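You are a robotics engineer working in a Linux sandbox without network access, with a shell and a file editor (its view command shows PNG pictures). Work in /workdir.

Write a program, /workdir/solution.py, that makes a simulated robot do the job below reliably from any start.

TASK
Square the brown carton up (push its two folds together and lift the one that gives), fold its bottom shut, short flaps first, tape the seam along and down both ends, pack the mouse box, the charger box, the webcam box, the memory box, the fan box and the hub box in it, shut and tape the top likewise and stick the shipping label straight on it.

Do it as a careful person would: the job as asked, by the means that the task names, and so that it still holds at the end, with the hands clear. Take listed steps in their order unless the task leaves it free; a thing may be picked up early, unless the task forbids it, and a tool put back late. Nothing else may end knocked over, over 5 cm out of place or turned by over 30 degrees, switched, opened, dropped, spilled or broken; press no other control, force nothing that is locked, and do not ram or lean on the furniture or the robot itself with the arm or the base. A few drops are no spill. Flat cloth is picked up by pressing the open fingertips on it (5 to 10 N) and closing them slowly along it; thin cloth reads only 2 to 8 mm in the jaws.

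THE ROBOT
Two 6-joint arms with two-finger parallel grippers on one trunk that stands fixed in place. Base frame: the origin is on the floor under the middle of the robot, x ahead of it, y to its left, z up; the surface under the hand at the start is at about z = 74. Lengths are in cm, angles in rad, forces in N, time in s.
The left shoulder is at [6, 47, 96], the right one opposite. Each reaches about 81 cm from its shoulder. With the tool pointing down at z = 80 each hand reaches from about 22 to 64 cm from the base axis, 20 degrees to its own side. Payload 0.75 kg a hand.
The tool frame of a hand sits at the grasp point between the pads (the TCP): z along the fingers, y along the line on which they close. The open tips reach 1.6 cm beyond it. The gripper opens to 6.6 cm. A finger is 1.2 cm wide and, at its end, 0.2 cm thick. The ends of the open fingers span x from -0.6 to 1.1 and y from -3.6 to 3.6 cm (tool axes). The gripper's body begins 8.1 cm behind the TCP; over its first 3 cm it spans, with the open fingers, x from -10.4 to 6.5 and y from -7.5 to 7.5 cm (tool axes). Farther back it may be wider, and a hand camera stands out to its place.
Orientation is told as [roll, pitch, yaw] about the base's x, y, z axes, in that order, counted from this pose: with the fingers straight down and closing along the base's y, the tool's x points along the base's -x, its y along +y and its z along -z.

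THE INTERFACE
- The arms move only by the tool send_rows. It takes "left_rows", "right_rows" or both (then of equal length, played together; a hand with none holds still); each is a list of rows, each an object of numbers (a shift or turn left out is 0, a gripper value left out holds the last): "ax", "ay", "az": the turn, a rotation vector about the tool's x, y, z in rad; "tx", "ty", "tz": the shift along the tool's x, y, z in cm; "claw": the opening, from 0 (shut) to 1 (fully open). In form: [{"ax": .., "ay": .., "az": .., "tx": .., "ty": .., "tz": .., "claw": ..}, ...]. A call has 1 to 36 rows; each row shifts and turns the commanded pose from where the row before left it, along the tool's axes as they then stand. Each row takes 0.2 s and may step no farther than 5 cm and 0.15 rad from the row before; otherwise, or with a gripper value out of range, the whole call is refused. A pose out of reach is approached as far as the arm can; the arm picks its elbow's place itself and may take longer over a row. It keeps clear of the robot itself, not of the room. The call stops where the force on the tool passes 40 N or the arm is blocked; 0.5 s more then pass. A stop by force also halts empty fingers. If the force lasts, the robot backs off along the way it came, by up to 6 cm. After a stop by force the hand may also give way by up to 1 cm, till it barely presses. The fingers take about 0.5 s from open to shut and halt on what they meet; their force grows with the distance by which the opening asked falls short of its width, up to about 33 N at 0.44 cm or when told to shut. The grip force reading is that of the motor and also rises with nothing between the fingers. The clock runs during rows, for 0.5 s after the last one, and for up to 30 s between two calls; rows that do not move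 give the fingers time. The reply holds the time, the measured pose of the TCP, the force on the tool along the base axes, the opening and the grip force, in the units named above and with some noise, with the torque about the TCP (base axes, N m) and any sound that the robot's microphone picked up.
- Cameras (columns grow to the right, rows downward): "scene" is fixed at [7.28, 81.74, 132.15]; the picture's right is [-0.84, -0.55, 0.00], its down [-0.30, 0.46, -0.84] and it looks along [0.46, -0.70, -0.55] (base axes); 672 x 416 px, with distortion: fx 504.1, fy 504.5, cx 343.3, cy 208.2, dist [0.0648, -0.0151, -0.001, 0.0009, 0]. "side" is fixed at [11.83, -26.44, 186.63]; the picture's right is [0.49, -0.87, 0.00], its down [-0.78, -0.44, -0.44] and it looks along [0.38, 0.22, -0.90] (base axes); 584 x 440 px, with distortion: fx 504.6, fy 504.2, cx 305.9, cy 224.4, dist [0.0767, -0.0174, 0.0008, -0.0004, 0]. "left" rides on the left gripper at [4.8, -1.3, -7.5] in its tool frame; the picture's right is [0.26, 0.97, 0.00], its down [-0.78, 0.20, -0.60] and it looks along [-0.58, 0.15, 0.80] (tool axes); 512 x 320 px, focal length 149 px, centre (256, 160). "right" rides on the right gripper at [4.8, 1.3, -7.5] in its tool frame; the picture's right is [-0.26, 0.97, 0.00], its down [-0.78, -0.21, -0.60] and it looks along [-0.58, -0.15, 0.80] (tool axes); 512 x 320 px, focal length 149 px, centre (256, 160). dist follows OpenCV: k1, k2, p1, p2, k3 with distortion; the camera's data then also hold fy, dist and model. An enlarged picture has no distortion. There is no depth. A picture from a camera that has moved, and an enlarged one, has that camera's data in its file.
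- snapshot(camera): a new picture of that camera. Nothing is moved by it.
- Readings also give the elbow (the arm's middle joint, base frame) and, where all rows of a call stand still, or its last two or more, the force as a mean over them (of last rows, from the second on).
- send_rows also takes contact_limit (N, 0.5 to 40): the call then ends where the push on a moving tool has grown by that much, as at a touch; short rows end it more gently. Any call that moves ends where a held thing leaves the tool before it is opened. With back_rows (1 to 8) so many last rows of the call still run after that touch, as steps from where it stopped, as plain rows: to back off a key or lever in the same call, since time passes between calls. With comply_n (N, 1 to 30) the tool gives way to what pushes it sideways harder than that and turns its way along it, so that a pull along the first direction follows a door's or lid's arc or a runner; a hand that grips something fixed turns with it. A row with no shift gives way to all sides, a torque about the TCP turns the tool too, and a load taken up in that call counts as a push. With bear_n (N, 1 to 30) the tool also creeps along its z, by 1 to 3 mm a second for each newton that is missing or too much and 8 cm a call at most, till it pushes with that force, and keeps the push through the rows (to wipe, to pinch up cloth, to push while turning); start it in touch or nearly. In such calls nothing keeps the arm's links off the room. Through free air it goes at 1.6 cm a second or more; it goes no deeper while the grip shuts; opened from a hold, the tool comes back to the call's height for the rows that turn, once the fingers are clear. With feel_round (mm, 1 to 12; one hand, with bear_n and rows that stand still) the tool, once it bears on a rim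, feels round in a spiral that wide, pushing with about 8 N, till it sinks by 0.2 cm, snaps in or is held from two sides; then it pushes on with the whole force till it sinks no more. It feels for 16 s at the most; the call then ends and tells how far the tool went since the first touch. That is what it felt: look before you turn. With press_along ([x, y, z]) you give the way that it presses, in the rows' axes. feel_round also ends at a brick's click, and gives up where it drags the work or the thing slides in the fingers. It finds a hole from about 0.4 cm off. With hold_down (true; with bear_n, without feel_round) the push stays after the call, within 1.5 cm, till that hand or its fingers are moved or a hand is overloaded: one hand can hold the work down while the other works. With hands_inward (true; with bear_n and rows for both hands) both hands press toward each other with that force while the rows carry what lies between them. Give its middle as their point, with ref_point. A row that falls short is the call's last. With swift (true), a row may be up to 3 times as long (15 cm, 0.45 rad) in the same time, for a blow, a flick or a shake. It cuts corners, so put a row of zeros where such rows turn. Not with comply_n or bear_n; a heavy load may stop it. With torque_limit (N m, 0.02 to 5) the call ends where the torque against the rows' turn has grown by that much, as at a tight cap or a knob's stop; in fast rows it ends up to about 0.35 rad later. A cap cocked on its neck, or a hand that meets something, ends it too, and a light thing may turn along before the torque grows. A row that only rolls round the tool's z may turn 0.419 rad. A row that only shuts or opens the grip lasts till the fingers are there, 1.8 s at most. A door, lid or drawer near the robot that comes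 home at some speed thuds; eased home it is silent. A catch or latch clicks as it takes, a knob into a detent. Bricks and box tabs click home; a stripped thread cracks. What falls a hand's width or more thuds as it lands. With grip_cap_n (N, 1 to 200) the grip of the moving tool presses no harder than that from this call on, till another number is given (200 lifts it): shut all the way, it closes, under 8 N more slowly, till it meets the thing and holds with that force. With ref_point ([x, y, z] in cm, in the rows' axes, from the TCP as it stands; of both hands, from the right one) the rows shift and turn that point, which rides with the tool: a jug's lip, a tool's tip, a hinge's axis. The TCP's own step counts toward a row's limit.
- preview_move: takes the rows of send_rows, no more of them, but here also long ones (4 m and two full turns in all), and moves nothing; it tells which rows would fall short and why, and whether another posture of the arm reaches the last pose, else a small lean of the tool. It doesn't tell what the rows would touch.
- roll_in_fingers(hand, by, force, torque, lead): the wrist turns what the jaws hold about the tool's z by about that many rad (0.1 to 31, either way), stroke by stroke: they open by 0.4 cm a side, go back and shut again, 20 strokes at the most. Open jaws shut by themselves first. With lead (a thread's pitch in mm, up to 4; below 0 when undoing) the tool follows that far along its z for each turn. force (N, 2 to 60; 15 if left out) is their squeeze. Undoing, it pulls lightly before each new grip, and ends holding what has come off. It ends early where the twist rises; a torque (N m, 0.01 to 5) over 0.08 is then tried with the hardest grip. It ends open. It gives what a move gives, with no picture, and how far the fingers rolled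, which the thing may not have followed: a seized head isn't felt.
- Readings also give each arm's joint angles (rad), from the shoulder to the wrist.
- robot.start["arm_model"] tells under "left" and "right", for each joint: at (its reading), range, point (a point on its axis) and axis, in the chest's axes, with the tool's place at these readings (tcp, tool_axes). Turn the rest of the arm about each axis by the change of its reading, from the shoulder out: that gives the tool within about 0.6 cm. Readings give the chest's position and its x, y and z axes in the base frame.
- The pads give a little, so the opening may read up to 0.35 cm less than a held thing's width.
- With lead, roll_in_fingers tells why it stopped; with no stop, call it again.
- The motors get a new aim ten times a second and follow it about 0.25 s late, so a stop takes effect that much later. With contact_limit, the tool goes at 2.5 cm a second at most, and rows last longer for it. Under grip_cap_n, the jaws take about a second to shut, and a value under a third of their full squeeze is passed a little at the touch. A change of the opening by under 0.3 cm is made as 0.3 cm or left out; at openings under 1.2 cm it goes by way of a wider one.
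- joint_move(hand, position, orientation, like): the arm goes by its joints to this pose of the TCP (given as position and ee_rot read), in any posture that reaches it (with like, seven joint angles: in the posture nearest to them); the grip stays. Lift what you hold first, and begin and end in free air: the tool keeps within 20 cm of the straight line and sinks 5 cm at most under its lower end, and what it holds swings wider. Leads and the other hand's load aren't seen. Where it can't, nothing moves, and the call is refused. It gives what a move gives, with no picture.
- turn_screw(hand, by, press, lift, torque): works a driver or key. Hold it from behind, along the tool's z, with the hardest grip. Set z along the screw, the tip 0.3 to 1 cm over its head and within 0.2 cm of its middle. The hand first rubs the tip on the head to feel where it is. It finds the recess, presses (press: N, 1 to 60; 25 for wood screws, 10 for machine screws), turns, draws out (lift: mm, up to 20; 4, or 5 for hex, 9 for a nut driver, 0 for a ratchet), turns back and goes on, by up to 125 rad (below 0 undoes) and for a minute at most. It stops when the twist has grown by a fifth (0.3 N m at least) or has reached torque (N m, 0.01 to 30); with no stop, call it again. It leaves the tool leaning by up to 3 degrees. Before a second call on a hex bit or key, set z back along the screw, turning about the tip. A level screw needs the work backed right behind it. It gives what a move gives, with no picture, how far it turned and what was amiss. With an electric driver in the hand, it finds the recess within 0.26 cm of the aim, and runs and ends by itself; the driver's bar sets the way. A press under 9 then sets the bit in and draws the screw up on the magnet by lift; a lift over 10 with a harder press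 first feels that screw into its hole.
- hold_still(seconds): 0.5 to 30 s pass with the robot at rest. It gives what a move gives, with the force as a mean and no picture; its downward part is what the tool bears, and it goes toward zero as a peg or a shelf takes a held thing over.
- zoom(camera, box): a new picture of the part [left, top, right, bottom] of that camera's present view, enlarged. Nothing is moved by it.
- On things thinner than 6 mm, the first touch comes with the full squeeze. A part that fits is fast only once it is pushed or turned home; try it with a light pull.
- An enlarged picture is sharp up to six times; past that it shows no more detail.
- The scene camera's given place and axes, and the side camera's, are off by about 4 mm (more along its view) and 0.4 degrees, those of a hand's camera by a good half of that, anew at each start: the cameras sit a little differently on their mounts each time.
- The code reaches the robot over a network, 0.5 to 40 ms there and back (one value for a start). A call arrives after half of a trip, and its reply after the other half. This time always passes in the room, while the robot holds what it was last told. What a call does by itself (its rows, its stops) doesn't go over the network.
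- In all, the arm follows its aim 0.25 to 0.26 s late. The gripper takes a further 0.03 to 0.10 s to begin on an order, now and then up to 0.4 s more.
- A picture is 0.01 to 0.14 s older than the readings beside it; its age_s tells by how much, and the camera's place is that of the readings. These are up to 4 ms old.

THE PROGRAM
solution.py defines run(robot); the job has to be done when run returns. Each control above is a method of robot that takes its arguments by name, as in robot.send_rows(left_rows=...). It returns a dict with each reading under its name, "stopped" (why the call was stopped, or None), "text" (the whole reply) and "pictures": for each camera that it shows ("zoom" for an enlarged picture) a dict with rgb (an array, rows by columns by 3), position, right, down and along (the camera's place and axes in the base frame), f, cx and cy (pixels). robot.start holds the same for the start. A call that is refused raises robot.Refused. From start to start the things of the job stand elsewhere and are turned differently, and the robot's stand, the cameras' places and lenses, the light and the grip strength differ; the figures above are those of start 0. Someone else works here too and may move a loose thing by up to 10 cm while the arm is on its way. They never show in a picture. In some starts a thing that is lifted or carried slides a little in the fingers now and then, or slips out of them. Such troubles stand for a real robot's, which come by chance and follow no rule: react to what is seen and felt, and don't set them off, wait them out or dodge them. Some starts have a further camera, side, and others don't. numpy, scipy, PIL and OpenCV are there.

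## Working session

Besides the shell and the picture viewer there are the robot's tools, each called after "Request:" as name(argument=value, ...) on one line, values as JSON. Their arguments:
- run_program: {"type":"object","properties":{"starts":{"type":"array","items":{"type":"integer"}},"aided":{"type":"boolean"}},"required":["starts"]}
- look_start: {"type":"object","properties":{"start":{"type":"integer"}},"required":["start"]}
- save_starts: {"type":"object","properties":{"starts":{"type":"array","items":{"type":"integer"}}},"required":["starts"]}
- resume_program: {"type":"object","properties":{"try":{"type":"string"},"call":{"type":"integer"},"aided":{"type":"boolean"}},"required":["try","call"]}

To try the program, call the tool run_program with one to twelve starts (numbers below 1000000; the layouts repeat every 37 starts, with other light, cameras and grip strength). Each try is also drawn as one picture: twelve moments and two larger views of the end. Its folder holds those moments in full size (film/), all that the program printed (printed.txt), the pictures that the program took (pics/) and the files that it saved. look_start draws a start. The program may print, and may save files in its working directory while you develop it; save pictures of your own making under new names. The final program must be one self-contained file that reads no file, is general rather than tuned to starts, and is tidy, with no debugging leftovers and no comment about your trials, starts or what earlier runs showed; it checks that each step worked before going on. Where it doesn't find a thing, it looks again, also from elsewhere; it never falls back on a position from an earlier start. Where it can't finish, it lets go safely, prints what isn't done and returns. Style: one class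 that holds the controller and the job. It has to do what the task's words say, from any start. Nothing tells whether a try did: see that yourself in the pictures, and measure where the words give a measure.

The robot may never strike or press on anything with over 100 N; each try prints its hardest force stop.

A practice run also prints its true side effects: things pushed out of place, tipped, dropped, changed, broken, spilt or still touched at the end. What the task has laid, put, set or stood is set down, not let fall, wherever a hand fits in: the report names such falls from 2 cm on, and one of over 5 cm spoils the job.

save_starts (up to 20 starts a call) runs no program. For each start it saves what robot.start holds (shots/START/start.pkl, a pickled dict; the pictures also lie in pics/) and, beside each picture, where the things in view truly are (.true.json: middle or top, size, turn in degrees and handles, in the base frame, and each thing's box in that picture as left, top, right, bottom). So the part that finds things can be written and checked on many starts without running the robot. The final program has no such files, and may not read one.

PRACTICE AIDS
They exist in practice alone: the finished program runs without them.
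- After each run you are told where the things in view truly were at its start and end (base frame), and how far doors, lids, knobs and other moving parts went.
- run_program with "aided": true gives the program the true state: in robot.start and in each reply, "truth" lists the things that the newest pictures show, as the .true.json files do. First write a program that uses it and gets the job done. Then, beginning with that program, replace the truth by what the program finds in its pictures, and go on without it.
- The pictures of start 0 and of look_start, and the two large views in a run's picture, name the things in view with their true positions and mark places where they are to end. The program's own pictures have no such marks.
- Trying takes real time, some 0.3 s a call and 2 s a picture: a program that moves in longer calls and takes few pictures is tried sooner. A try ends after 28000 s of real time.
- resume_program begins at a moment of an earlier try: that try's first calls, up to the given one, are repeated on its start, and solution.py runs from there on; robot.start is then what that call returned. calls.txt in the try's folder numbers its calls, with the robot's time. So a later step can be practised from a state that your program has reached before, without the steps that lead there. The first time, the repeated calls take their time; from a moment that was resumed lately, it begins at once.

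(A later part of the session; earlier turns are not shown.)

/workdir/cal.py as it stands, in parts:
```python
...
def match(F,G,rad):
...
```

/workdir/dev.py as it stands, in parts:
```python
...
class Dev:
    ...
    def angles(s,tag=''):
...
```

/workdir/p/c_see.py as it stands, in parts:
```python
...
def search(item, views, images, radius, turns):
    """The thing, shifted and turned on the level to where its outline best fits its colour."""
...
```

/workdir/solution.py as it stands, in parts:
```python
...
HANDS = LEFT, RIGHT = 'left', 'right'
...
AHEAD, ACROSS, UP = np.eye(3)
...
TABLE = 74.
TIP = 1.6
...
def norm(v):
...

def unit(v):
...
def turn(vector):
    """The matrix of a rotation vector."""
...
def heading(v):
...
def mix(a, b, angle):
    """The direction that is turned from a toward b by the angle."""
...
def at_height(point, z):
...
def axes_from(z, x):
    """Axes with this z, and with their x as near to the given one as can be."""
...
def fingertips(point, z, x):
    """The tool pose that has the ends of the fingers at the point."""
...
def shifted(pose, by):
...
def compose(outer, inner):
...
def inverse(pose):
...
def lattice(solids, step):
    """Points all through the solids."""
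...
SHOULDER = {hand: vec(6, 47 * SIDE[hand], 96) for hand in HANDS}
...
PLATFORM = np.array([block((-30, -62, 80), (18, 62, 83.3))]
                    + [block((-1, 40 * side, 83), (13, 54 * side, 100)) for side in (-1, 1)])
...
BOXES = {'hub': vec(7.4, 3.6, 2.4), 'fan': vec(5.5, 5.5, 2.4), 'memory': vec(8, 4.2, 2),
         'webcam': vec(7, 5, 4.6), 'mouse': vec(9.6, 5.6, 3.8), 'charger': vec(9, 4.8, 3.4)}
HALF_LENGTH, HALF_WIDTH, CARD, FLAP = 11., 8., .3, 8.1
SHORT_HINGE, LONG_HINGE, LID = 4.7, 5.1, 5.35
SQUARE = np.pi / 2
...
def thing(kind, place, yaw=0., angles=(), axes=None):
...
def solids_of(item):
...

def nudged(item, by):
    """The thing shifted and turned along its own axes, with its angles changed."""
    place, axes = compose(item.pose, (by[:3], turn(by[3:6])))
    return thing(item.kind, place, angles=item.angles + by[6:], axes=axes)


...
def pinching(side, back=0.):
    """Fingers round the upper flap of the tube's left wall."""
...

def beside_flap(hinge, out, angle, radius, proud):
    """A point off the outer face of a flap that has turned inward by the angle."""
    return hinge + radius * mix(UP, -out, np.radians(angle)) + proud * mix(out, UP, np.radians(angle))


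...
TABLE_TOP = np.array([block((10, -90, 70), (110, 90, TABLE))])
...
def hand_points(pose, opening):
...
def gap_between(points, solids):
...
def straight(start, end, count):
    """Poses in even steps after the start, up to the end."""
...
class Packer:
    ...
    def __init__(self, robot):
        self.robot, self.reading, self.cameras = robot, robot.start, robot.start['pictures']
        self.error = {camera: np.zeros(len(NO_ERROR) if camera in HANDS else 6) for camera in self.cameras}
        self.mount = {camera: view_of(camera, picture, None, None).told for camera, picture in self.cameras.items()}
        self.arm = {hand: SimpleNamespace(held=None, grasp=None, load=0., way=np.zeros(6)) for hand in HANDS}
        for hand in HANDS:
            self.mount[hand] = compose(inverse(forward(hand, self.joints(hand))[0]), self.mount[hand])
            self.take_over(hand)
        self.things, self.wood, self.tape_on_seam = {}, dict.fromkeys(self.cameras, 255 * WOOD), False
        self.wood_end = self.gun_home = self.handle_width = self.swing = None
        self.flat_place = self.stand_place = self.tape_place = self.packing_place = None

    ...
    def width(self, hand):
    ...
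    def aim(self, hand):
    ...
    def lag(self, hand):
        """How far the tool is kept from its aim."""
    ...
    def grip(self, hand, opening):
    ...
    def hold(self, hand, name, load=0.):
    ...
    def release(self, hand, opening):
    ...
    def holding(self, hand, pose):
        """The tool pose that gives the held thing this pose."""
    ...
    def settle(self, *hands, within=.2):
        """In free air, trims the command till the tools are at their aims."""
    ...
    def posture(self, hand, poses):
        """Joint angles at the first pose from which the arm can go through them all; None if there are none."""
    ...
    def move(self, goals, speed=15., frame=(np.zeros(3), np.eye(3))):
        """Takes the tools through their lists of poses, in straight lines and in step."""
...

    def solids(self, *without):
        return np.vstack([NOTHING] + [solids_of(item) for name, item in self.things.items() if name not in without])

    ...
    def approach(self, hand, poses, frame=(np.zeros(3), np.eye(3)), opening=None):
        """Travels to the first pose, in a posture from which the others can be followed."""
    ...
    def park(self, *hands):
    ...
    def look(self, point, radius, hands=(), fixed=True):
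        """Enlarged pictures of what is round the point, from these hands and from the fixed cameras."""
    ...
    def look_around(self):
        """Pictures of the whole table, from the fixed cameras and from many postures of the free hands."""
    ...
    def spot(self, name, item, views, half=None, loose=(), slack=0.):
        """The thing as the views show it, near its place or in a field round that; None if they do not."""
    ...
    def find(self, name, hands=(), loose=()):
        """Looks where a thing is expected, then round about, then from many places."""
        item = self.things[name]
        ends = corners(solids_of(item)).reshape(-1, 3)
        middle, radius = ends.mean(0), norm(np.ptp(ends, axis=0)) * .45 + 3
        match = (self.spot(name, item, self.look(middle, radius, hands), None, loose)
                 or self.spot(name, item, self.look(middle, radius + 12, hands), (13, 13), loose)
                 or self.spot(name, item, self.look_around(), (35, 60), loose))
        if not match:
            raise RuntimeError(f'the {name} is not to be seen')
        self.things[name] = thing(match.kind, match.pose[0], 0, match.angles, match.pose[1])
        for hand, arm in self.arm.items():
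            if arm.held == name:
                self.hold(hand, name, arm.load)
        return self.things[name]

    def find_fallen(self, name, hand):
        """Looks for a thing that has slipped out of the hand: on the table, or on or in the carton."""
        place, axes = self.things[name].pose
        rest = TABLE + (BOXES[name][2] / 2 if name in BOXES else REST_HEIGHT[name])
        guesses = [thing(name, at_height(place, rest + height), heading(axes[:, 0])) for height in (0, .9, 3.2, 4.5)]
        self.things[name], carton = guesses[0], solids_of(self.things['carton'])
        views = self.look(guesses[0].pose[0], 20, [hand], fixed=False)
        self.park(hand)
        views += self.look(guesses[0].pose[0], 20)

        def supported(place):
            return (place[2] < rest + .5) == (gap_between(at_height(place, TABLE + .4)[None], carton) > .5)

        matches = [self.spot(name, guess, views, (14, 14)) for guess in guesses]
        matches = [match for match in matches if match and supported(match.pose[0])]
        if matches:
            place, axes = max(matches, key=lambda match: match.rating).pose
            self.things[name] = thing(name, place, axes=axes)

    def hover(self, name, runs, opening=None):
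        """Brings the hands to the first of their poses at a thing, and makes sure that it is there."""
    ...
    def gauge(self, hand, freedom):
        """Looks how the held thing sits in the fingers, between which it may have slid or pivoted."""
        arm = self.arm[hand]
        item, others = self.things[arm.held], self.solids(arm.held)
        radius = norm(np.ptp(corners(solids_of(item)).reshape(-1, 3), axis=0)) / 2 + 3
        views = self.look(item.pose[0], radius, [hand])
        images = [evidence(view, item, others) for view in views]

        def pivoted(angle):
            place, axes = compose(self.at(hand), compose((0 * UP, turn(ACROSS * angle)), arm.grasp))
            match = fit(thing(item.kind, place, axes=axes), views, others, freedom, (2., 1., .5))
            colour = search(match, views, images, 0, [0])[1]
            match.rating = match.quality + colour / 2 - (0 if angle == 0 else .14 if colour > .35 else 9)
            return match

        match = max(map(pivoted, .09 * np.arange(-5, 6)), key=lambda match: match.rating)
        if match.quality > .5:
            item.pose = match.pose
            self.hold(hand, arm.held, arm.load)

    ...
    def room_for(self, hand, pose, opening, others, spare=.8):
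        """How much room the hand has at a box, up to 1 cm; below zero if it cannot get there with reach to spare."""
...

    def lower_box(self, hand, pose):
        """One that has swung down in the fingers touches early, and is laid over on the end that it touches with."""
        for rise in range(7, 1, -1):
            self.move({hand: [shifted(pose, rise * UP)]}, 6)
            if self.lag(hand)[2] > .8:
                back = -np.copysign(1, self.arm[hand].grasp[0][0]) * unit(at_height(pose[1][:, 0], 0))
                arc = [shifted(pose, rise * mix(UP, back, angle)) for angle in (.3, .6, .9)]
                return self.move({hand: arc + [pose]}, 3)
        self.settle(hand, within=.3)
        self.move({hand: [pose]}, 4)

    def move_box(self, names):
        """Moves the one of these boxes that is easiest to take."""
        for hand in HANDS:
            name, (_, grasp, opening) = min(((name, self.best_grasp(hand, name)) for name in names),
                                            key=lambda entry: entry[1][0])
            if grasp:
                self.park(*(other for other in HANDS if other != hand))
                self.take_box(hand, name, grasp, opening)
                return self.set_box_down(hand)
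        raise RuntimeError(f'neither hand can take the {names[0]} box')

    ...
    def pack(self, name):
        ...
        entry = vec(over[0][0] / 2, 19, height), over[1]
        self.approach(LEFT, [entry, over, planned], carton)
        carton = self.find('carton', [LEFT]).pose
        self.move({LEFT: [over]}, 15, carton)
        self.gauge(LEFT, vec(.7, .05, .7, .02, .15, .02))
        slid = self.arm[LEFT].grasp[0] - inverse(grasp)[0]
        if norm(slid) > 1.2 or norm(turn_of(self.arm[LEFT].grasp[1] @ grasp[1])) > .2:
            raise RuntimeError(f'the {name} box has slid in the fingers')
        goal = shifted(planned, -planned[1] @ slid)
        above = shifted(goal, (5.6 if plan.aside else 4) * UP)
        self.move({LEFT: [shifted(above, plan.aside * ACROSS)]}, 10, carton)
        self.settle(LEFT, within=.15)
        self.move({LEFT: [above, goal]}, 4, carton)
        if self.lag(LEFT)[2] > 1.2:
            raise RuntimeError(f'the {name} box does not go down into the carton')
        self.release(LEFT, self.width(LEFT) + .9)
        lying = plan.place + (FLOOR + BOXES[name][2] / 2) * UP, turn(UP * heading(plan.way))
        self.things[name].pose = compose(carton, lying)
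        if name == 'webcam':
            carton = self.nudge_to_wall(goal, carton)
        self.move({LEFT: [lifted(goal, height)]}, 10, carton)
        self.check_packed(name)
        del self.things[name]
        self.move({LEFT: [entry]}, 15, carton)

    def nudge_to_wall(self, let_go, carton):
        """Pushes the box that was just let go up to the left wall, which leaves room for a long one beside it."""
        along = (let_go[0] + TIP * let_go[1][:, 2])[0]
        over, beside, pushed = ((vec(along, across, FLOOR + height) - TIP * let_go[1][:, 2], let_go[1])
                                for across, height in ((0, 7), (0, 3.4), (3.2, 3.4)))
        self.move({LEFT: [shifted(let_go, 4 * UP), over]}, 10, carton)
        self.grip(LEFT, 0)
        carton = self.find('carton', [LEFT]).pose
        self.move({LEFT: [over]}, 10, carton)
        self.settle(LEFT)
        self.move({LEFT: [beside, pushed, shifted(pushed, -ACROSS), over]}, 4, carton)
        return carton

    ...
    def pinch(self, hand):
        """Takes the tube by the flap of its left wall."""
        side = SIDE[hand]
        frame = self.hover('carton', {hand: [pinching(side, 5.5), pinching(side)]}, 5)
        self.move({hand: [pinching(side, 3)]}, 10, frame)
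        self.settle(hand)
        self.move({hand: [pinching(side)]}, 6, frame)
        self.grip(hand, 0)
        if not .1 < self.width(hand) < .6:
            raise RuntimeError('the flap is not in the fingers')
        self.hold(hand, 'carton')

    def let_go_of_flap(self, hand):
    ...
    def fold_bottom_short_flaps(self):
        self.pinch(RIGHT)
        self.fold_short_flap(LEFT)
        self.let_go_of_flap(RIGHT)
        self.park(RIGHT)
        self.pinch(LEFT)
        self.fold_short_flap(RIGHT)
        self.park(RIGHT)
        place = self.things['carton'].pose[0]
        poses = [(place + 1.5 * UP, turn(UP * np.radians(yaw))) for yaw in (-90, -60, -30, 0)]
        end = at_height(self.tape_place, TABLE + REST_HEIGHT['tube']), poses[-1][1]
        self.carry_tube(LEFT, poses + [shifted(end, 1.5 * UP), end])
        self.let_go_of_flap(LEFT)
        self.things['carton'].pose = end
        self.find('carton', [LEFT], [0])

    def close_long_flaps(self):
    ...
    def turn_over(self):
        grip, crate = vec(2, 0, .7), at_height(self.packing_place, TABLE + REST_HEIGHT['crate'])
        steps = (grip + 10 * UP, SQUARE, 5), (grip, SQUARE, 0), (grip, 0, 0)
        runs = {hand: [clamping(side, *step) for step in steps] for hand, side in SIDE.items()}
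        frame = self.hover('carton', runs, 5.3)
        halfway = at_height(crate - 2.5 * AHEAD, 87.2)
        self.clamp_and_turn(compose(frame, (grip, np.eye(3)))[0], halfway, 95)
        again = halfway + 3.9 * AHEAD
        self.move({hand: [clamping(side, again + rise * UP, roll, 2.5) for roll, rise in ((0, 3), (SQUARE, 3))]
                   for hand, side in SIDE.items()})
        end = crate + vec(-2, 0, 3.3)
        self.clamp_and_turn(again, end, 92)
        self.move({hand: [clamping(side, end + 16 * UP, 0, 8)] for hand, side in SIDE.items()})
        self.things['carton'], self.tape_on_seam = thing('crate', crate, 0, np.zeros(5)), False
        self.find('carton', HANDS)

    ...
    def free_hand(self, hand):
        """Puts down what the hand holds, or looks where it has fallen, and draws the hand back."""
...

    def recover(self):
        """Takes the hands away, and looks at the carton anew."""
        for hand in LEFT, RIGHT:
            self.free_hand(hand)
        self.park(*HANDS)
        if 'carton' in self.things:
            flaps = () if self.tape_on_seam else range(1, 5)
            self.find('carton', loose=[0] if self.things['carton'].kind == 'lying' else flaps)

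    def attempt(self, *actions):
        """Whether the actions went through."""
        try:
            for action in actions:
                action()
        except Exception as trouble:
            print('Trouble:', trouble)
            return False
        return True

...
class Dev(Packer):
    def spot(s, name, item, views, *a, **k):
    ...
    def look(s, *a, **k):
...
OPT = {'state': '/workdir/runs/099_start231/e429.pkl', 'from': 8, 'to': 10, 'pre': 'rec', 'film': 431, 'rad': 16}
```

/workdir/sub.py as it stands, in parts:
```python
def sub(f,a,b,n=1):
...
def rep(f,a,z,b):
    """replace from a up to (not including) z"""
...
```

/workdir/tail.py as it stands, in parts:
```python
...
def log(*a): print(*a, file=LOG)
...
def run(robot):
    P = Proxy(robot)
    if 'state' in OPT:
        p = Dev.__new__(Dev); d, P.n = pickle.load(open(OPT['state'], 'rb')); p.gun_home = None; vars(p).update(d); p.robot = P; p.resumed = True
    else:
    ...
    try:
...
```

View /workdir/v/m.png

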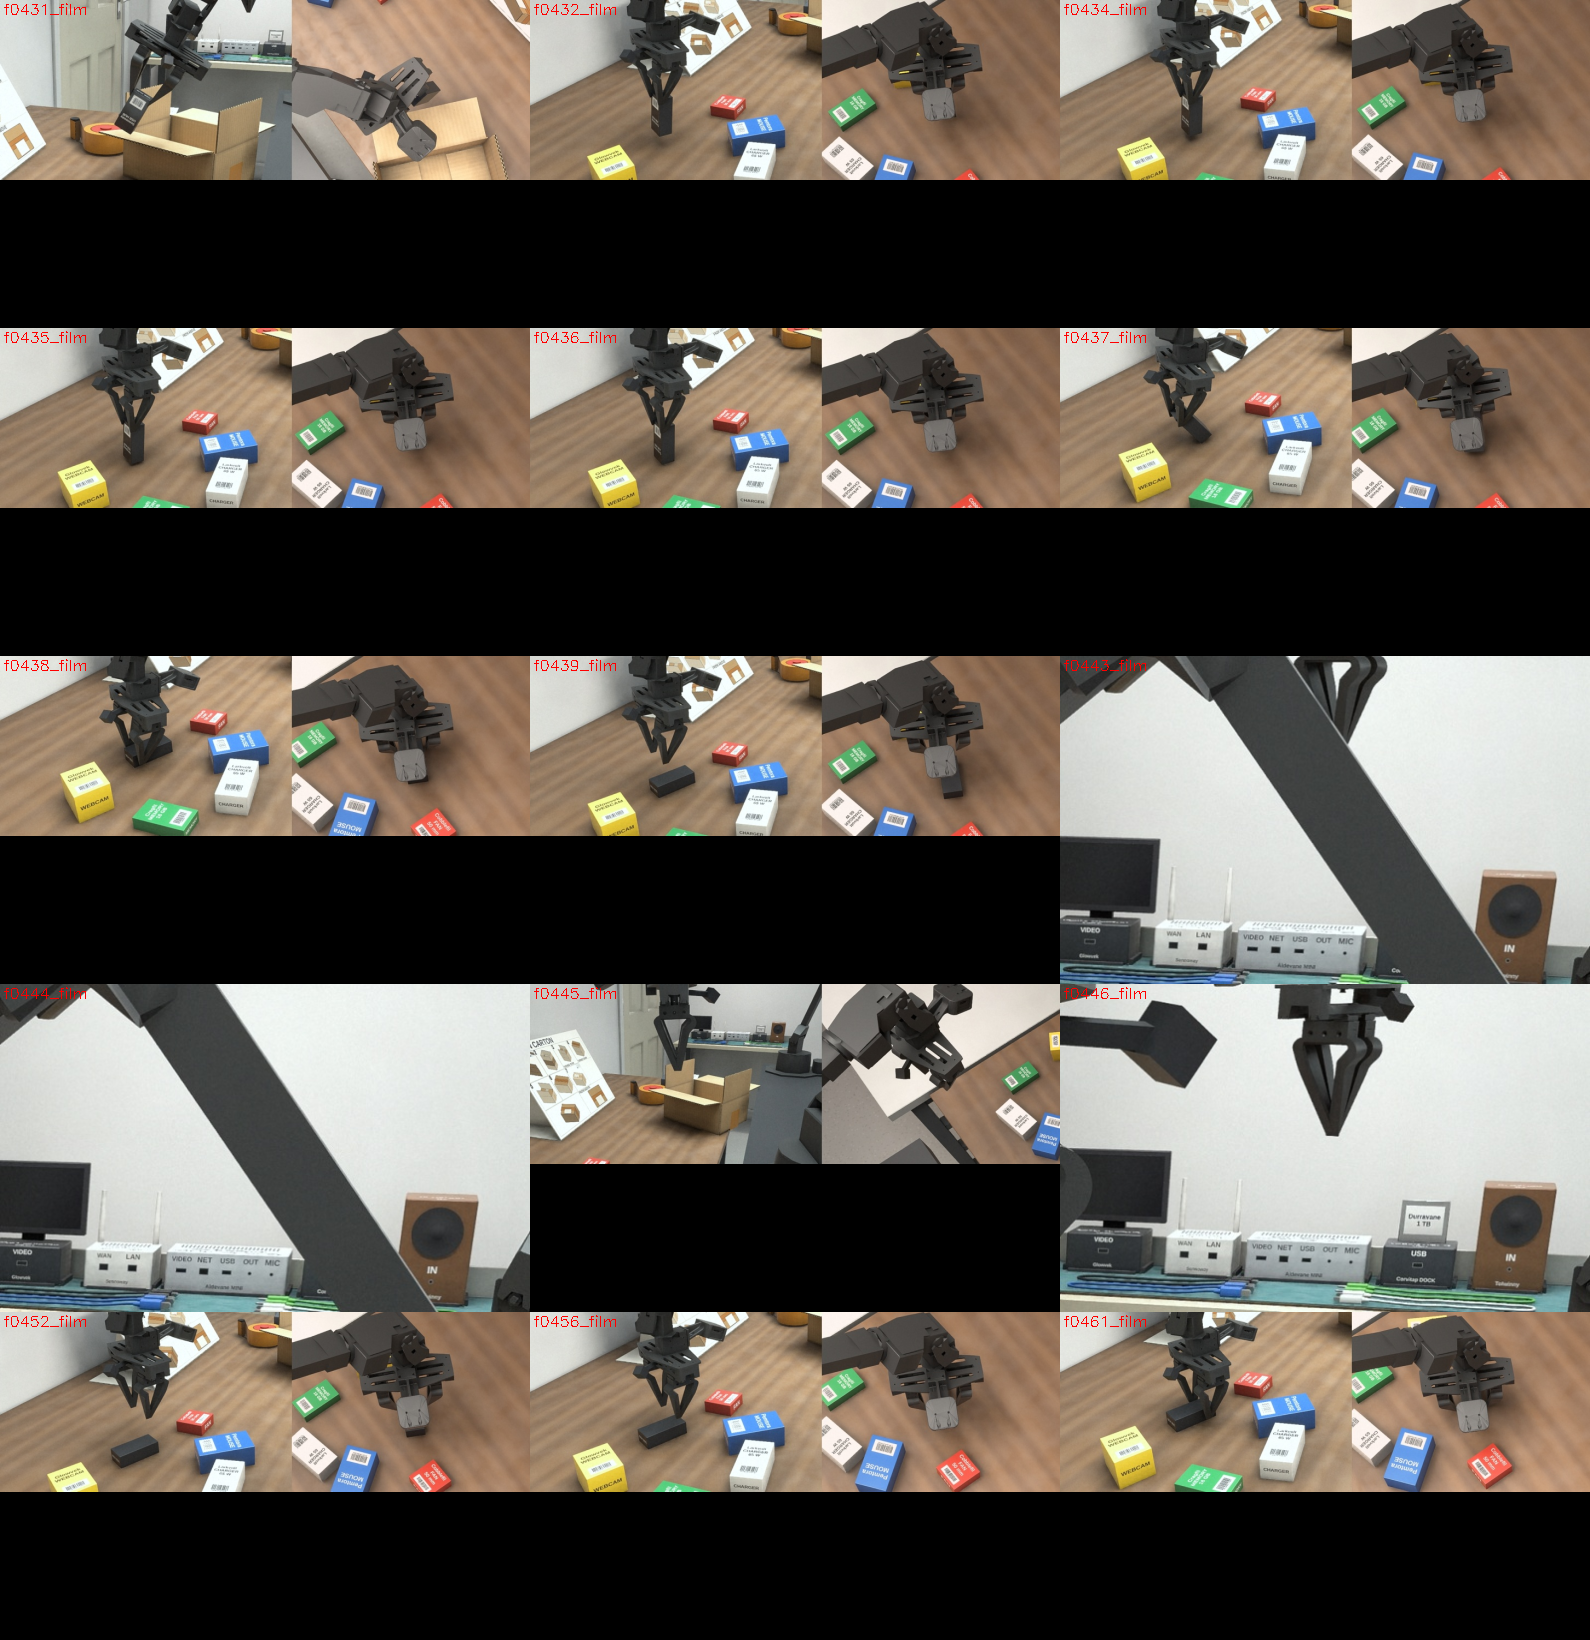

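```bash
cd /workdir && cat > x/lags2.py <<'E'
import glob,re,numpy as np,collections
A=[];B=[]
for f in sorted(glob.glob('runs/09[2-9]_start*/log.txt')):
    L=list(open(f))
    for i,l in enumerate(L):
        if re.match(r'\s+\d+ gauge (?!gun)',l):
            M=[m for m in L[i+1:i+8] if m.startswith('    . ')]
            if not M or ' pack:' not in M[0]: continue
            z=lambda m:float(re.search(r'lag\[([^\]]*)\]',m).group(1).split()[2])
            A.append((z(M[0]),f[5:-8],l.split()[0],l.split()[2]))
            g=[m for m in M[1:] if 'settle' not in m]
            if g and 'grip' not in g[0]: B.append((z(g[0]),f[5:-8],l.split()[0],l.split()[2]))
for X in A,B:
    print(len(X),np.percentile([x[0] for x in X],[0,5,50,95,99])); print(sorted(X)[::-1][:12])
E
python3 x/lags2.py; sed -n 58,90p p/a_geo.py; grep -n "PLATFORM" -A3 p/a_geo.py | head -12
```

```text
250 [-0.3   -0.1    0.1    0.4    0.653]
[(1.0, '098_start213', '576', 'mouse'), (0.9, '099_start231', '424', 'hub'), (0.8, '098_start214', '554', 'mouse'), (0.5, '099_start221', '567', 'mouse'), (0.5, '099_start215', '468', 'fan'), (0.5, '093_start20', '526', 'webcam'), (0.4, '099_start250', '522', 'memory'), (0.4, '099_start215', '499', 'memory'), (0.4, '098_start214', '418', 'hub'), (0.4, '098_start211', '476', 'memory'), (0.4, '093_start22', '572', 'mouse'), (0.4, '093_start14', '425', 'fan')]
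250 [-0.4   -0.3   -0.1    0.3    0.751]
[(1.8, '099_start214', '542', 'mouse'), (1.7, '099_start215', '567', 'mouse'), (0.8, '098_start214', '554', 'mouse'), (0.7, '093_start22', '536', 'webcam'), (0.4, '098_start214', '585', 'charger'), (0.4, '098_start214', '512', 'webcam'), (0.4, '098_start213', '539', 'webcam'), (0.4, '092_start35', '578', 'charger'), (0.3, '099_start221', '535', 'webcam'), (0.3, '099_start214', '476', 'memory'), (0.3, '098_start212', '562', 'charger'), (0.3, '096_start117', '426', 'fan')]
def mix(a, b, angle):
    """The direction that is turned from a toward b by the angle."""
    return a * np.cos(angle) + b * np.sin(angle)


def at_height(point, z):
    return vec(point[0], point[1], z)


def axes_from(z, x):
    """Axes with this z, and with their x as near to the given one as can be."""
    z = unit(z)
    x = unit(x - (x @ z) * z)
    return np.column_stack([x, np.cross(z, x), z])


def fingertips(point, z, x):
    """The tool pose that has the ends of the fingers at the point."""
    axes = axes_from(z, x)
    return point - TIP * axes[:, 2], axes


def shifted(pose, by):
    return pose[0] + by, pose[1]


def compose(outer, inner):
    return outer[0] + outer[1] @ inner[0], outer[1] @ inner[1]


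def inverse(pose):
    return -pose[1].T @ pose[0], pose[1].T

232:PLATFORM = np.array([block((-30, -62, 80), (18, 62, 83.3))]
233-                    + [block((-1, 40 * side, 83), (13, 54 * side, 100)) for side in (-1, 1)])
234-
235-
```

```bash
cd /workdir && cat > x/e3.py <<'E'
from sub import *
sub('e','''    def solids(self, *without):''','''    def lower(self, hand, goal):
        """Whether the tool gets down to the goal; it goes in short steps, and no farther once it is held up."""
        for pose in straight(self.aim(hand), goal, int(norm(goal[0] - self.aim(hand)[0]) / 1.3) + 1):
            self.move({hand: [pose]}, 6)
            if self.lag(hand)[2] > .85:
                return False
        return True

    def solids(self, *without):''')
rep('g','    def lower_box','    def move_box','''    def lower_box(self, hand, pose):
        """One that has swung down in the fingers touches early, and is laid over on the end that it touches with."""
        if self.lower(hand, shifted(pose, 2 * UP)):
            self.settle(hand, within=.3)
        else:
            back = -np.copysign(1, self.arm[hand].grasp[0][0]) * unit(at_height(pose[1][:, 0], 0))
            rise = self.aim(hand)[0][2] - pose[0][2]
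            self.move({hand: [shifted(pose, rise * mix(UP, back, angle)) for angle in (.3, .6, .9)]}, 3)
        self.move({hand: [pose]}, 4)

''')
rep('g','        goal = shifted(planned, -planned[1] @ slid)','        self.release(LEFT, self.width(LEFT) + .9)','''        goal = shifted(planned, -planned[1] @ slid)
        above = shifted(goal, (5.6 if plan.aside else 4) * UP)
        self.lower_into_carton(shifted(above, plan.aside * ACROSS))
        self.settle(LEFT, within=.15)
        self.move({LEFT: [above]}, 4, carton)
        self.lower_into_carton(goal)
''')
sub('g','''    def nudge_to_wall''','''    def lower_into_carton(self, pose):
        if not self.lower(LEFT, compose(self.things['carton'].pose, pose)):
            raise RuntimeError(f'the {self.arm[LEFT].held} box does not go down into the carton')

    def nudge_to_wall''')
sub('d','''def beside_flap(''','''def round_flap(index, angles, lean, flip, back):
    """Fingers round the middle of an upper flap, as it stands."""
    out = (AHEAD, -AHEAD, ACROSS, -ACROSS)[index - 1]
    hinge = out * (HALF_LENGTH, HALF_WIDTH, 0) + CARD / 2 * out + (SHORT_HINGE if index < 3 else LONG_HINGE) * UP
    along = mix(UP, -out, angles[index])
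    axes = axes_from(-along, flip * np.cross(out, UP)) @ turn(ACROSS * lean)
    return hinge + 5.5 * along - (TIP + back) * axes[:, 2], axes


def beside_flap(''')
sub('g','''        self.move({hand: [pinching(side)]}, 6, frame)
        self.grip(hand, 0)
''','''        self.move({hand: [pinching(side)]}, 6, frame)
        self.grip_flap(hand)

    def grip_flap(self, hand):
        self.grip(hand, 0)
''')
sub('g','''        self.things['carton'].pose = end
        self.find('carton', [LEFT], [0])
''','''        self.things['carton'].pose = self.carton_home = end
        self.find('carton', [LEFT], [0])
''')
sub('g','''        frame = self.hover('carton', runs, 5.3)
''','''        frame, self.carton_home = self.hover('carton', runs, 5.3), None
''')
sub('g','''        self.things['carton'], self.tape_on_seam = thing('crate', crate, 0, np.zeros(5)), False
''','''        self.things['carton'] = thing('crate', crate, 0, np.zeros(5))
        self.carton_home, self.tape_on_seam = self.things['carton'].pose, False
''')
sub('g','''        self.things['carton'].pose = end
        self.find('carton', [LEFT])
''','''        self.things['carton'].pose, self.carton_home = end, (at_height(self.tape_place, end[0][2]), end[1])
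        self.find('carton', [LEFT])
''')
sub('e','self.wood_end = self.gun_home = self.handle_width','self.wood_end = self.carton_home = self.gun_home = self.handle_width')
rep('g','    def recover(self):','    def attempt','''    def fetch_carton(self):
        """Slides a carton that has been pushed aside back to its place, if one of its flaps can be taken."""
        carton, home = self.things['carton'], self.carton_home
        others = np.vstack([TABLE_TOP, PLATFORM, self.solids('carton')])
        for lean, index, hand, flip in itertools.product((0, .45, -.45, .85, -.85), range(1, 5), HANDS, (1, -1)):
            clear, grasp = (round_flap(index, carton.angles, lean, flip, back) for back in (6, 0))
            run = [clear, grasp] + [compose(inverse(carton.pose), compose(home, pose)) for pose in (grasp, clear)]
            poses = [compose(carton.pose, pose) for pose in run]
            points = np.array([hand_points(pose, 3) for pose in poses])
            room = min(gap_between(np.vstack(points), others), gap_between(np.vstack(points[:2]), solids_of(carton)))
            if room > .6 and self.posture(hand, poses) is not None:
                frame = self.hover('carton', {hand: run}, 3)
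                self.move({hand: [grasp]}, 4, frame)
                self.grip_flap(hand)
                self.move({hand: [self.holding(hand, home)]}, 4)
                self.let_go_of_flap(hand)
                self.find('carton', [hand], [index])
                return self.park(hand)

    def recover(self):
        """Takes the hands away and looks at the carton anew; long flaps that are not taped have sprung up."""
        for hand in LEFT, RIGHT:
            self.free_hand(hand)
        self.park(*HANDS)
        if 'carton' not in self.things:
            return
        carton = self.things['carton']
        if not self.tape_on_seam:
            carton.angles[3:] = np.minimum(carton.angles[3:], .7)
        loose = [0] if carton.kind == 'lying' else () if self.tape_on_seam else range(1, 5)
        place, axes = self.find('carton', loose=loose).pose
        if self.carton_home and (norm(place - self.carton_home[0]) > 2.5 or abs(heading(axes[:, 0])) > .09):
            self.fetch_carton()

''')
sub('g','''        """Looks how''','''        """Looks how''') if 0 else None
E
PYTHONPATH=. python3 x/e3.py && sed -i 's/p.gun_home = None; vars/p.gun_home = p.carton_home = None; vars/' tail.py && cat > x/rec.py <<'E'
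s.carton_home=(at_height(s.packing_place,79.2) if OPT['from']<15 and OPT['from']>5 else at_height(s.tape_place,s.things['carton'].pose[0][2])),np.eye(3)
s.recover()
E
./build state=/workdir/runs/099_start231/e429.pkl from=8 pre=rec && tail -1 solution.py
```

```text
OPT = {'state': '/workdir/runs/099_start231/e429.pkl', 'from': 8, 'pre': 'rec'}
```

Request:
resume_program(try="099_start231", call=429, aided=true)

```text
start 231: the program ran to its end; ended at 1259 s after 359 calls; force stops 1, the hardest at 40 N; side effects: hub box was let fall 4 cm into its place; picture: runs/105_start231/film.png
truly, at the start (base frame, cm): brown carton middle [41.0, 15.2, 74.2], turned -82.0 degrees; mouse box middle [39.3, 37.2, 75.9], turned 123.0 degrees; brown carton inside top [36.5, 14.7, 82.3], turned -82.0 degrees; charger box middle [37.7, 55.3, 75.7], turned -169.0 degrees; webcam box middle [62.6, 10.3, 76.3], turned -96.0 degrees; memory box middle [67.7, 36.6, 75.0], turned -47.0 degrees; fan box middle [51.8, 38.1, 75.2], turned -90.0 degrees; hub box middle [54.6, 57.9, 75.2], turned 49.0 degrees; shipping label middle [47.3, -32.7, 81.5], turned -85.0 degrees; brown carton back bottom flap middle [34.0, -1.8, 75.1], turned to 0.0 degrees (shut 90.0, open 0.0); brown carton back wall middle [43.1, -0.6, 75.1], turned to 178.0 degrees (shut 90.0, open 0.0); brown carton front bottom flap middle [31.9, 14.0, 74.2], turned to 0.0 degrees (shut 90.0, open 0.0); brown carton left bottom flap middle [31.9, 17.1, 74.8], turned to 0.0 degrees (shut 90.0, open 0.0); brown carton left wall middle [40.6, 18.2, 74.8], turned to 2.0 degrees (shut 90.0, open 0.0); brown carton back top flap middle [52.1, 0.6, 75.1], turned to 0.0 degrees (shut 90.0, open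 0.0); brown carton front top flap middle [50.0, 16.4, 74.2], turned to 0.0 degrees (shut 90.0, open 0.0)
truly, at the end (base frame, cm): brown carton middle [37.8, 0.9, 79.2], turned 179.0 degrees; mouse box middle [41.5, 46.9, 75.9], turned 127.0 degrees; brown carton inside top [37.8, 9.1, 74.8], turned 179.0 degrees; charger box middle [37.7, 55.3, 75.7], turned -169.0 degrees; webcam box middle [58.1, 64.6, 76.3], turned -121.0 degrees; memory box middle [44.6, 64.7, 75.0], turned -89.0 degrees; fan box middle [51.8, 38.1, 75.2], turned -90.0 degrees; hub box middle [57.7, 51.6, 77.7], turned -20.0 degrees; shipping label middle [47.3, -32.7, 81.5], turned -85.0 degrees; brown carton back top flap middle [37.9, 21.3, 84.9], turned to -81.9 degrees (shut 90.0, open 0.0); label feeder middle [49.9, -32.5, 77.7], turned -85.0 degrees
truly, parts that move: brown carton back bottom flap turns from 90 (shut) to 0 (open) degrees: 0 at the start, 0 to 90 on the way, 90 at the end; brown carton back wall turns from 90 (shut) to 0 (open) degrees: 178 at the start, 90.3 to 178 on the way, 90.3 at the end; brown carton front bottom flap turns from 90 (shut) to 0 (open) degrees: 0 at the start, 0 to 90.1 on the way, 90.1 at the end; brown carton left bottom flap turns from 90 (shut) to 0 (open) degrees: 0 at the start, 0 to 89.8 on the way, 89.8 at the end; brown carton left wall turns from 90 (shut) to 0 (open) degrees: 2 at the start, 2 to 89.7 on the way, 89.7 at the end; brown carton back top flap turns from 90 (shut) to 0 (open) degrees: 0 at the start, -107.9 to 0 on the way, -81.9 at the end; brown carton front top flap turns from 90 (shut) to 0 (open) degrees: 0 at the start, -88.6 to 0 on the way, -88.5 at the end; brown carton left top flap turns from 90 (shut) to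 0 (open) degrees: 0.5 at the start, 0.5 to 0.5 on the way, 0.5 at the end
Trouble: the arm stopped short (stopped in row 4 (left hand): the held thing left the tool; the commanded pose is now the measured one)
Trouble: the hub is not to be seen
Trouble: the hub is not to be seen
Trouble: the hub is not to be seen
Trouble: the hub is not to be seen
Trouble: the hub is not to be seen
Not done: pack the hub box; pack the fan box; pack the memory box; pack the webcam box; pack the mouse box; pack the charger box; fold the short top flaps; push the carton to the tape gun; shut and tape the top; peel the label off; lay it on the carton; press it down; take the hands away
```

```bash
cd /workdir && cut -c1-190 runs/105_start231/log.txt | sed -n 18,32p;  grep "ERROR\|STEP\|END" runs/105_start231/log.txt | cut -c1-200; python3 ver.py 105
```

```text
   452 spot carton crate [33.29 -6.28 79.2 ] yaw -25.0 [  0.   1.  -0. -82. -88.] q0.94 c0.49 moved 16.2 |   | recover:2154 recover:2287 <module>:2
    . 453 t709 l [23.  -1.7 97. ] lag[-0.2 -0.1  0. ] F[-3.  9. -2.] w3.00 travel:1125 approach:1136 hover:1242
   456 spot carton crate [33.19 -6.28 79.2 ] yaw -24.9 [  0.   1.  -0. -82. -88.] q0.87 c0.50 moved 0.1 |   | hover:1243 fetch_carton:2135 recover:2156
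    . 457 t712 l [22.9 -1.7 91. ] lag[-0.2 -0.1 -0. ] F[ 1. -2.  3.] w3.00 fetch_carton:2136 recover:2156 recover:2287
    . 458 t714 l [22.9 -1.7 90.9] lag[-0.2 -0.1 -0.1] F[ 1. -1.  9.] w0.24 grip:978 grip_flap:1651 fetch_carton:2137
    . 459 t717 l [26.2  9.1 91. ] lag[-0.  -0.2  0.1] F[ 3. -7.  2.] w0.24 fetch_carton:2138 recover:2156 recover:2287
    . 460 t719 l [26.1  9.2 90.9] lag[-0.1 -0.1 -0. ] F[ 3. -6.  0.] w4.58 grip:978 release:986 let_go_of_flap:1657
    . 461 t720 l [26.2  9.4 96.7] lag[-0.   0.1 -0.2] F[-0.  0. -4.] w4.58 let_go_of_flap:1658 fetch_carton:2139 recover:2156
   464 spot carton crate [37.52  9.03 79.19] yaw -0.4 [  0.   1.  -1. -82. -88.] q0.93 c0.55 moved 0.2 |   | fetch_carton:2140 recover:2156 recover:2287
    . 465 t726 l [ 28.1  54.3 106.7] lag[-0.1  0.1  0. ] F[4. 1. 2.] w4.58 travel:1125 park:1140 fetch_carton:2141
STEP 8 pack the hub box  call 465 t 726 real 32
    . 466 t731 l [58.7 53.4 83.6] lag[ 0.  -0.1 -0.1] F[-9. -0.  0.] w5.40 travel:1125 approach:1136 hover:1242
   469 spot hub hub [60.06 55.24 75.2 ] yaw 51.6 q1.00 c0.71 moved 0.0 |  | hover:1243 close_in:1251 take_box:1415
    . 470 t733 l [58.8 53.4 79.8] lag[ 0.1 -0.1  0.1] F[2. 1. 2.] w5.40 close_in:1252 take_box:1415 pack:1491
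   473 spot hub hub [60.08 55.26 75.2 ] yaw 51.2 q0.97 c0.76 moved 0.0 |  | close_in:1254 take_box:1415 pack:1491
STEP 8 pack the hub box  call 465 t 726 real 32
ERROR 8 477 RuntimeError('the arm stopped short (stopped in row 4 (left hand): the held thing left the tool; the commanded pose is now the measured one)') ['pack:1496', 'approach:1136', 'travel:1125',
STEP 8 pack the hub box  call 492 t 757 real 47
ERROR 8 542 RuntimeError('the hub is not to be seen') ['pack:1491', 'take_box:1415', 'close_in:1251', 'hover:1243', 'find:1211']
STEP 8 pack the hub box  call 551 t 858 real 85
ERROR 8 601 RuntimeError('the hub is not to be seen') ['pack:1491', 'take_box:1415', 'close_in:1251', 'hover:1243', 'find:1211']
STEP 8 pack the hub box  call 610 t 958 real 124
ERROR 8 660 RuntimeError('the hub is not to be seen') ['pack:1491', 'take_box:1415', 'close_in:1251', 'hover:1243', 'find:1211']
STEP 8 pack the hub box  call 669 t 1058 real 162
ERROR 8 719 RuntimeError('the hub is not to be seen') ['pack:1491', 'take_box:1415', 'close_in:1251', 'hover:1243', 'find:1211']
STEP 8 pack the hub box  call 728 t 1158 real 202
ERROR 8 778 RuntimeError('the hub is not to be seen') ['pack:1491', 'take_box:1415', 'close_in:1251', 'hover:1243', 'find:1211']
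END call 788 t 1259 real 241Traceback (most recent call last):
  File "/workdir/ver.py", line 16, in <module>
    groups[-1].append((pics[k],float(c[1]))); k+=1
                       ~~~~^^^
IndexError: list index out of range
```

View /workdir/v/ver.png

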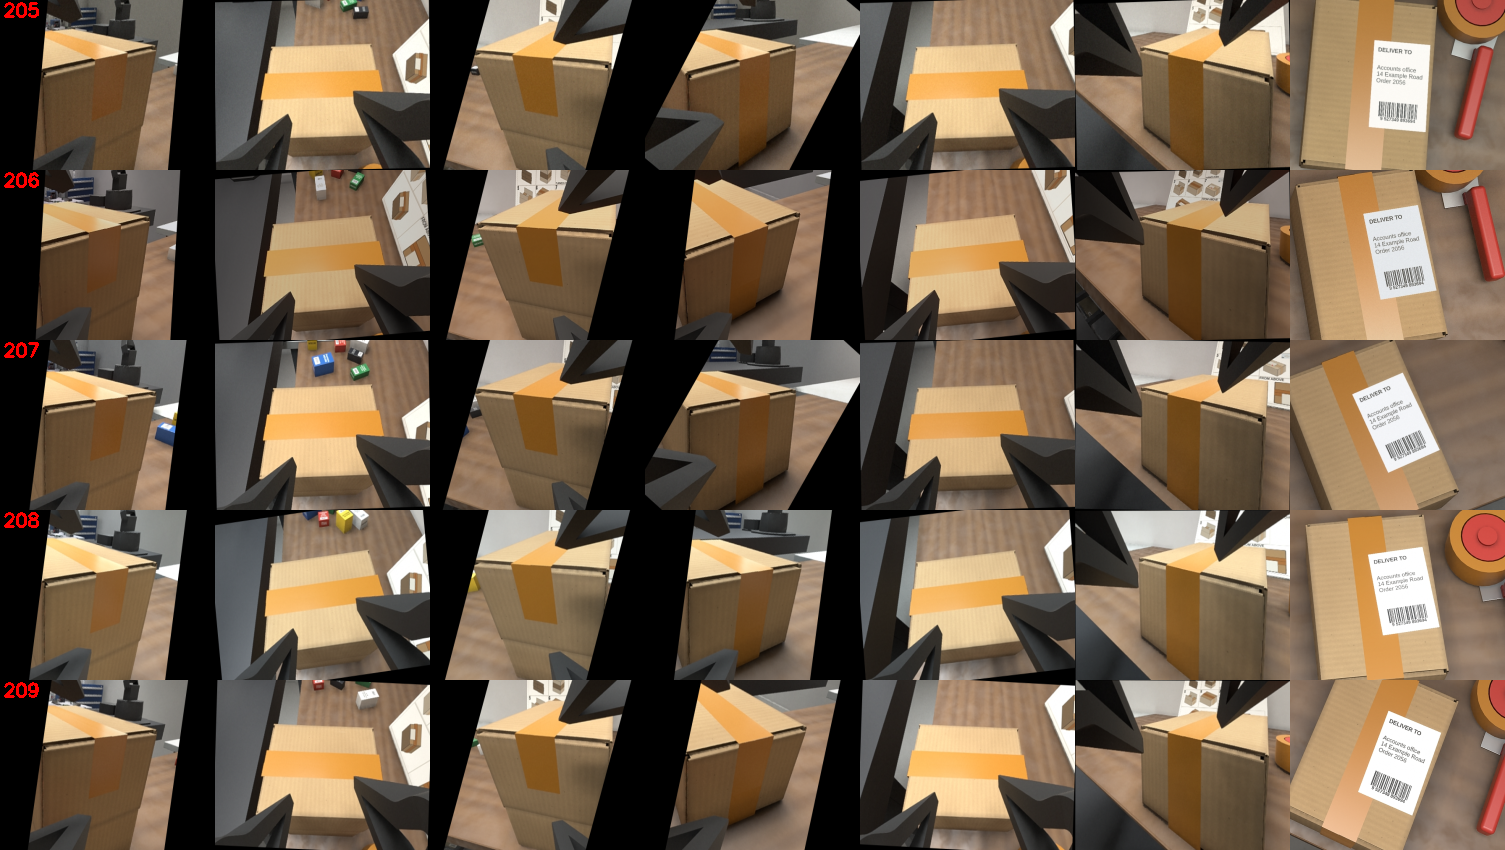

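```bash
cd /workdir && grep -n "^def best_match" -A28 p/c_see.py; grep -n "^def spots" -A24 p/c_see.py | tail -18
```

```text
233:def best_match(item, views, others, freedom, half=None):
234-    """The thing as the pictures show it, near its own place or, with a half size, in a field round that."""
235-    images = [evidence(view, item, others) for view in views]
236-    radius, little = 2.5 if item.kind in BOXES else 4, np.radians(np.arange(-16, 17, 4))
237-
238-    def rated(match):
239-        match.colour = search(match, views, images, 0, [0])[1]
240-        match.rating = match.quality + match.colour / 2
241-        return match.rating + .06 * (half is None and norm(match.pose[0] - item.pose[0]) < .7)
242-
243-    def guesses():
244-        if half is None:
245-            yield from (item, search(item, views, images, radius, little)[0])
246-        for place in () if half is None else spots(item, views, images, *half):
247-            near = [i for i, view in enumerate(views) if within(view, project(view, place))] or [0]
248-            some = [views[i] for i in near], [images[i] for i in near]
249-            guess = thing(item.kind, place, 0, item.angles, item.pose[1])
250-            guess = search(guess, *some, 2 * radius, ALL_ROUND if item.kind == 'gun' else HALF_ROUND)[0]
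251-            yield search(guess, *some, radius, little)[0]
252-
253-    matches = []
254-    for count, guess in enumerate(guesses(), 1):
255-        matches = sorted(matches + [fit(guess, views, others, freedom)], key=rated)[-1:]
256-        if count >= 3 and matches[0].rating > 1.1:
257-            break
258-    return max(matches + [polished(match, views, others, freedom) for match in matches], key=rated, default=None)
259-
260-
261-# ---------------------------------------------------------------- calibration
114-    colour, sight = np.sum(samples, 0).transpose(2, 0, 1)
115-    colour = (colour - .3) / (sight + .3)
116-    patch = cv2.morphologyEx(colour, cv2.MORPH_TOPHAT, np.ones((int(2.2 * size) * 2 + 1,) * 2, 'u1'))
117-    patch = cv2.GaussianBlur(patch, (0, 0), size * .7)
118-    peaks = np.flatnonzero((patch == cv2.dilate(patch, np.ones((7, 7), 'u1'))) & (patch > .2 * patch.max()))
119-    return item.pose[0] - middle + points.reshape(-1, 3)[peaks[np.argsort(-patch.flat[peaks])[:16]]]
120-
121-
122-def search(item, views, images, radius, turns):
123-    """The thing, shifted and turned on the level to where its outline best fits its colour."""
124-    _, edges, painted = shape(item.kind, item.angles)
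125-    edges = edges[::max(1, len(edges) // 120)]
126-    shifts = grid(0 * UP, radius, radius, max(.5, radius / 8)).reshape(-1, 3)
127-    score, seen = np.zeros((2, len(turns), len(shifts)))
128-    for view, image in zip(views, images):
129-        for i, angle in enumerate(turns):
130-            pose = item.pose[0], turn(UP * angle) @ item.pose[1]
131-            ends = edges @ pose[1].T + pose[0]
```

```bash
cd /workdir && cat > x/e4.py <<'E'
from sub import *
sub('b','''def nudged(''','''def upsets(item):
    """A box as it may stand on the table: flat, on its side or on its end."""
    return [thing(item.kind, at_height(item.pose[0], TABLE + height / 2), axes=turn(SQUARE * axis))
            for height, axis in zip(BOXES.get(item.kind, ()), (ACROSS, AHEAD, UP))][::-1]


def on_edge(item):
    return item.kind in BOXES and abs(item.pose[1][2, 2]) < .5


def nudged(''')
rep('f','        match = (self.spot(name, item, self.look(middle, radius, hands)','    def find_fallen','''        match = (self.spot(name, item, self.look(middle, radius, hands), None, loose)
                 or self.spot(name, item, self.look(middle, radius + 12, hands), (13, 13), loose))
        if not match:
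            views = self.look_around()
            matches = filter(None, (self.spot(name, guess, views, (35, 60), loose) for guess in [item] + upsets(item)))
            match = max(matches, key=lambda match: match.rating - .05 * on_edge(match), default=None)
        if not match:
            raise RuntimeError(f'the {name} is not to be seen')
        self.things[name] = thing(match.kind, match.pose[0], 0, match.angles, match.pose[1])
        if on_edge(match):
            raise RuntimeError(f'the {name} box stands on edge')
        for hand, arm in self.arm.items():
            if arm.held == name:
                self.hold(hand, name, arm.load)
        return self.things[name]

''')
sub('g','''    def move_box(self''','''    def tip_over(self, name):
        """Lays a box that stands on edge flat, with a push at its top, to the side where there is more room."""
        (place, axes), size, others = self.things[name].pose, BOXES[name], self.solids(name)
        height = size @ np.abs(axes[2])

        def lying(way):
            yaw = heading(way if abs(axes[2, 0]) > .5 else axes[:, 0])
            return thing(name, at_height(place + (size[2] + height) / 2 * way, TABLE + size[2] / 2), yaw)

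        ways = sorted((axes[:, 2], -axes[:, 2]), key=lambda way: -gap_between(lattice(solids_of(lying(way)), 2), others))
        for way, lean, hand, flip in itertools.product(ways, (0, .3, .6), HANDS, (1, -1)):
            fingers = mix(-UP, unit(at_height(place - SHOULDER[hand], 0)), lean), flip * np.cross(way, UP)
            run = [fingertips(place + side * (size[2] / 2 + 1.5) * way + (height / 2 + rise) * UP, *fingers)
                   for side, rise in ((-1, 5), (-1, -.7), (1, -.7), (1, 5))]
            if all(self.room_for(hand, pose, 0, others) > .3 for pose in run[1:3]):
                self.approach(hand, run, opening=0)
                self.settle(hand)
                self.move({hand: run[1:]}, 4)
                self.things[name] = lying(way)
                self.find(name, [hand])
                return self.park(hand)
        raise RuntimeError(f'neither hand can lay the {name} box flat')

    def move_box(self''')
sub('g','''        if 'carton' not in self.things:
''','''        for name in [name for name, item in self.things.items() if on_edge(item)]:
            self.tip_over(name)
        if 'carton' not in self.things:
''')
E
PYTHONPATH=. python3 x/e4.py && echo "s.recover()" > x/rec0.py && ./build state=/workdir/runs/105_start231/e477.pkl from=8 pre=rec0 && tail -1 solution.py; tail -3 runs/105_start231/calls.txt; head -3 runs/105_start231/calls.txt; grep -n "held thing" runs/105_start231/calls.txt | head -2
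```

```text
OPT = {'state': '/workdir/runs/105_start231/e477.pkl', 'from': 8, 'pre': 'rec0'}
786 1259.0 s send_rows
787 1259.0 s zoom
788 1259.1 s zoom
1 0.8 s joint_move
2 1.5 s joint_move
3 2.8 s send_rows
```

Request:
resume_program(try="105_start231", call=477, aided=true)

```text
start 231: the program ran to its end; ended at 1213 s after 263 calls; force stops 1, the hardest at 40 N; side effects: parcel hub was dropped, not set down; hub box was let fall 6 cm into its place; picture: runs/106_start231/film.png
truly, at the start (base frame, cm): brown carton middle [41.0, 15.2, 74.2], turned -82.0 degrees; mouse box middle [39.3, 37.2, 75.9], turned 123.0 degrees; brown carton inside top [36.5, 14.7, 82.3], turned -82.0 degrees; charger box middle [37.7, 55.3, 75.7], turned -169.0 degrees; webcam box middle [62.6, 10.3, 76.3], turned -96.0 degrees; memory box middle [67.7, 36.6, 75.0], turned -47.0 degrees; fan box middle [51.8, 38.1, 75.2], turned -90.0 degrees; hub box middle [54.6, 57.9, 75.2], turned 49.0 degrees; shipping label middle [47.3, -32.7, 81.5], turned -85.0 degrees; brown carton back bottom flap middle [34.0, -1.8, 75.1], turned to 0.0 degrees (shut 90.0, open 0.0); brown carton back wall middle [43.1, -0.6, 75.1], turned to 178.0 degrees (shut 90.0, open 0.0); brown carton front bottom flap middle [31.9, 14.0, 74.2], turned to 0.0 degrees (shut 90.0, open 0.0); brown carton left bottom flap middle [31.9, 17.1, 74.8], turned to 0.0 degrees (shut 90.0, open 0.0); brown carton left wall middle [40.6, 18.2, 74.8], turned to 2.0 degrees (shut 90.0, open 0.0); brown carton back top flap middle [52.1, 0.6, 75.1], turned to 0.0 degrees (shut 90.0, open 0.0); brown carton front top flap middle [50.0, 16.4, 74.2], turned to 0.0 degrees (shut 90.0, open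 0.0)
truly, at the end (base frame, cm): brown carton middle [37.8, 0.9, 79.2], turned 179.0 degrees; mouse box middle [41.5, 46.9, 75.9], turned 127.0 degrees; brown carton inside top [37.8, 9.1, 74.8], turned 179.0 degrees; charger box middle [37.7, 55.3, 75.7], turned -169.0 degrees; webcam box middle [58.1, 64.6, 76.3], turned -121.0 degrees; memory box middle [44.6, 64.7, 75.0], turned -89.0 degrees; fan box middle [51.7, 38.0, 75.2], turned -90.0 degrees; hub box middle [53.9, 42.1, 77.0], turned -4.0 degrees; shipping label middle [47.3, -32.7, 81.5], turned -85.0 degrees; brown carton back top flap middle [37.9, 21.3, 84.9], turned to -81.9 degrees (shut 90.0, open 0.0); label feeder middle [49.9, -32.5, 77.7], turned -85.0 degrees
truly, parts that move: brown carton back bottom flap turns from 90 (shut) to 0 (open) degrees: 0 at the start, 0 to 90 on the way, 90 at the end; brown carton back wall turns from 90 (shut) to 0 (open) degrees: 178 at the start, 90.3 to 178 on the way, 90.3 at the end; brown carton front bottom flap turns from 90 (shut) to 0 (open) degrees: 0 at the start, 0 to 90.1 on the way, 90.1 at the end; brown carton left bottom flap turns from 90 (shut) to 0 (open) degrees: 0 at the start, 0 to 89.8 on the way, 89.8 at the end; brown carton left wall turns from 90 (shut) to 0 (open) degrees: 2 at the start, 2 to 89.7 on the way, 89.7 at the end; brown carton back top flap turns from 90 (shut) to 0 (open) degrees: 0 at the start, -107.9 to 0 on the way, -81.9 at the end; brown carton front top flap turns from 90 (shut) to 0 (open) degrees: 0 at the start, -88.6 to 0 on the way, -88.5 at the end; brown carton left top flap turns from 90 (shut) to 0 (open) degrees: 0.5 at the start, 0.5 to 0.5 on the way, 0.5 at the end
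Trouble: the hub box stands on edge
Trouble: the hub is not to be seen
Trouble: the hub box stands on edge
Trouble: neither hand can lay the hub box flat
Trouble: neither hand can lay the hub box flat
Trouble: neither hand can lay the hub box flat
Trouble: neither hand can lay the hub box flat
Not done: pack the hub box; pack the fan box; pack the memory box; pack the webcam box; pack the mouse box; pack the charger box; fold the short top flaps; push the carton to the tape gun; shut and tape the top; peel the label off; lay it on the carton; press it down; take the hands away
```

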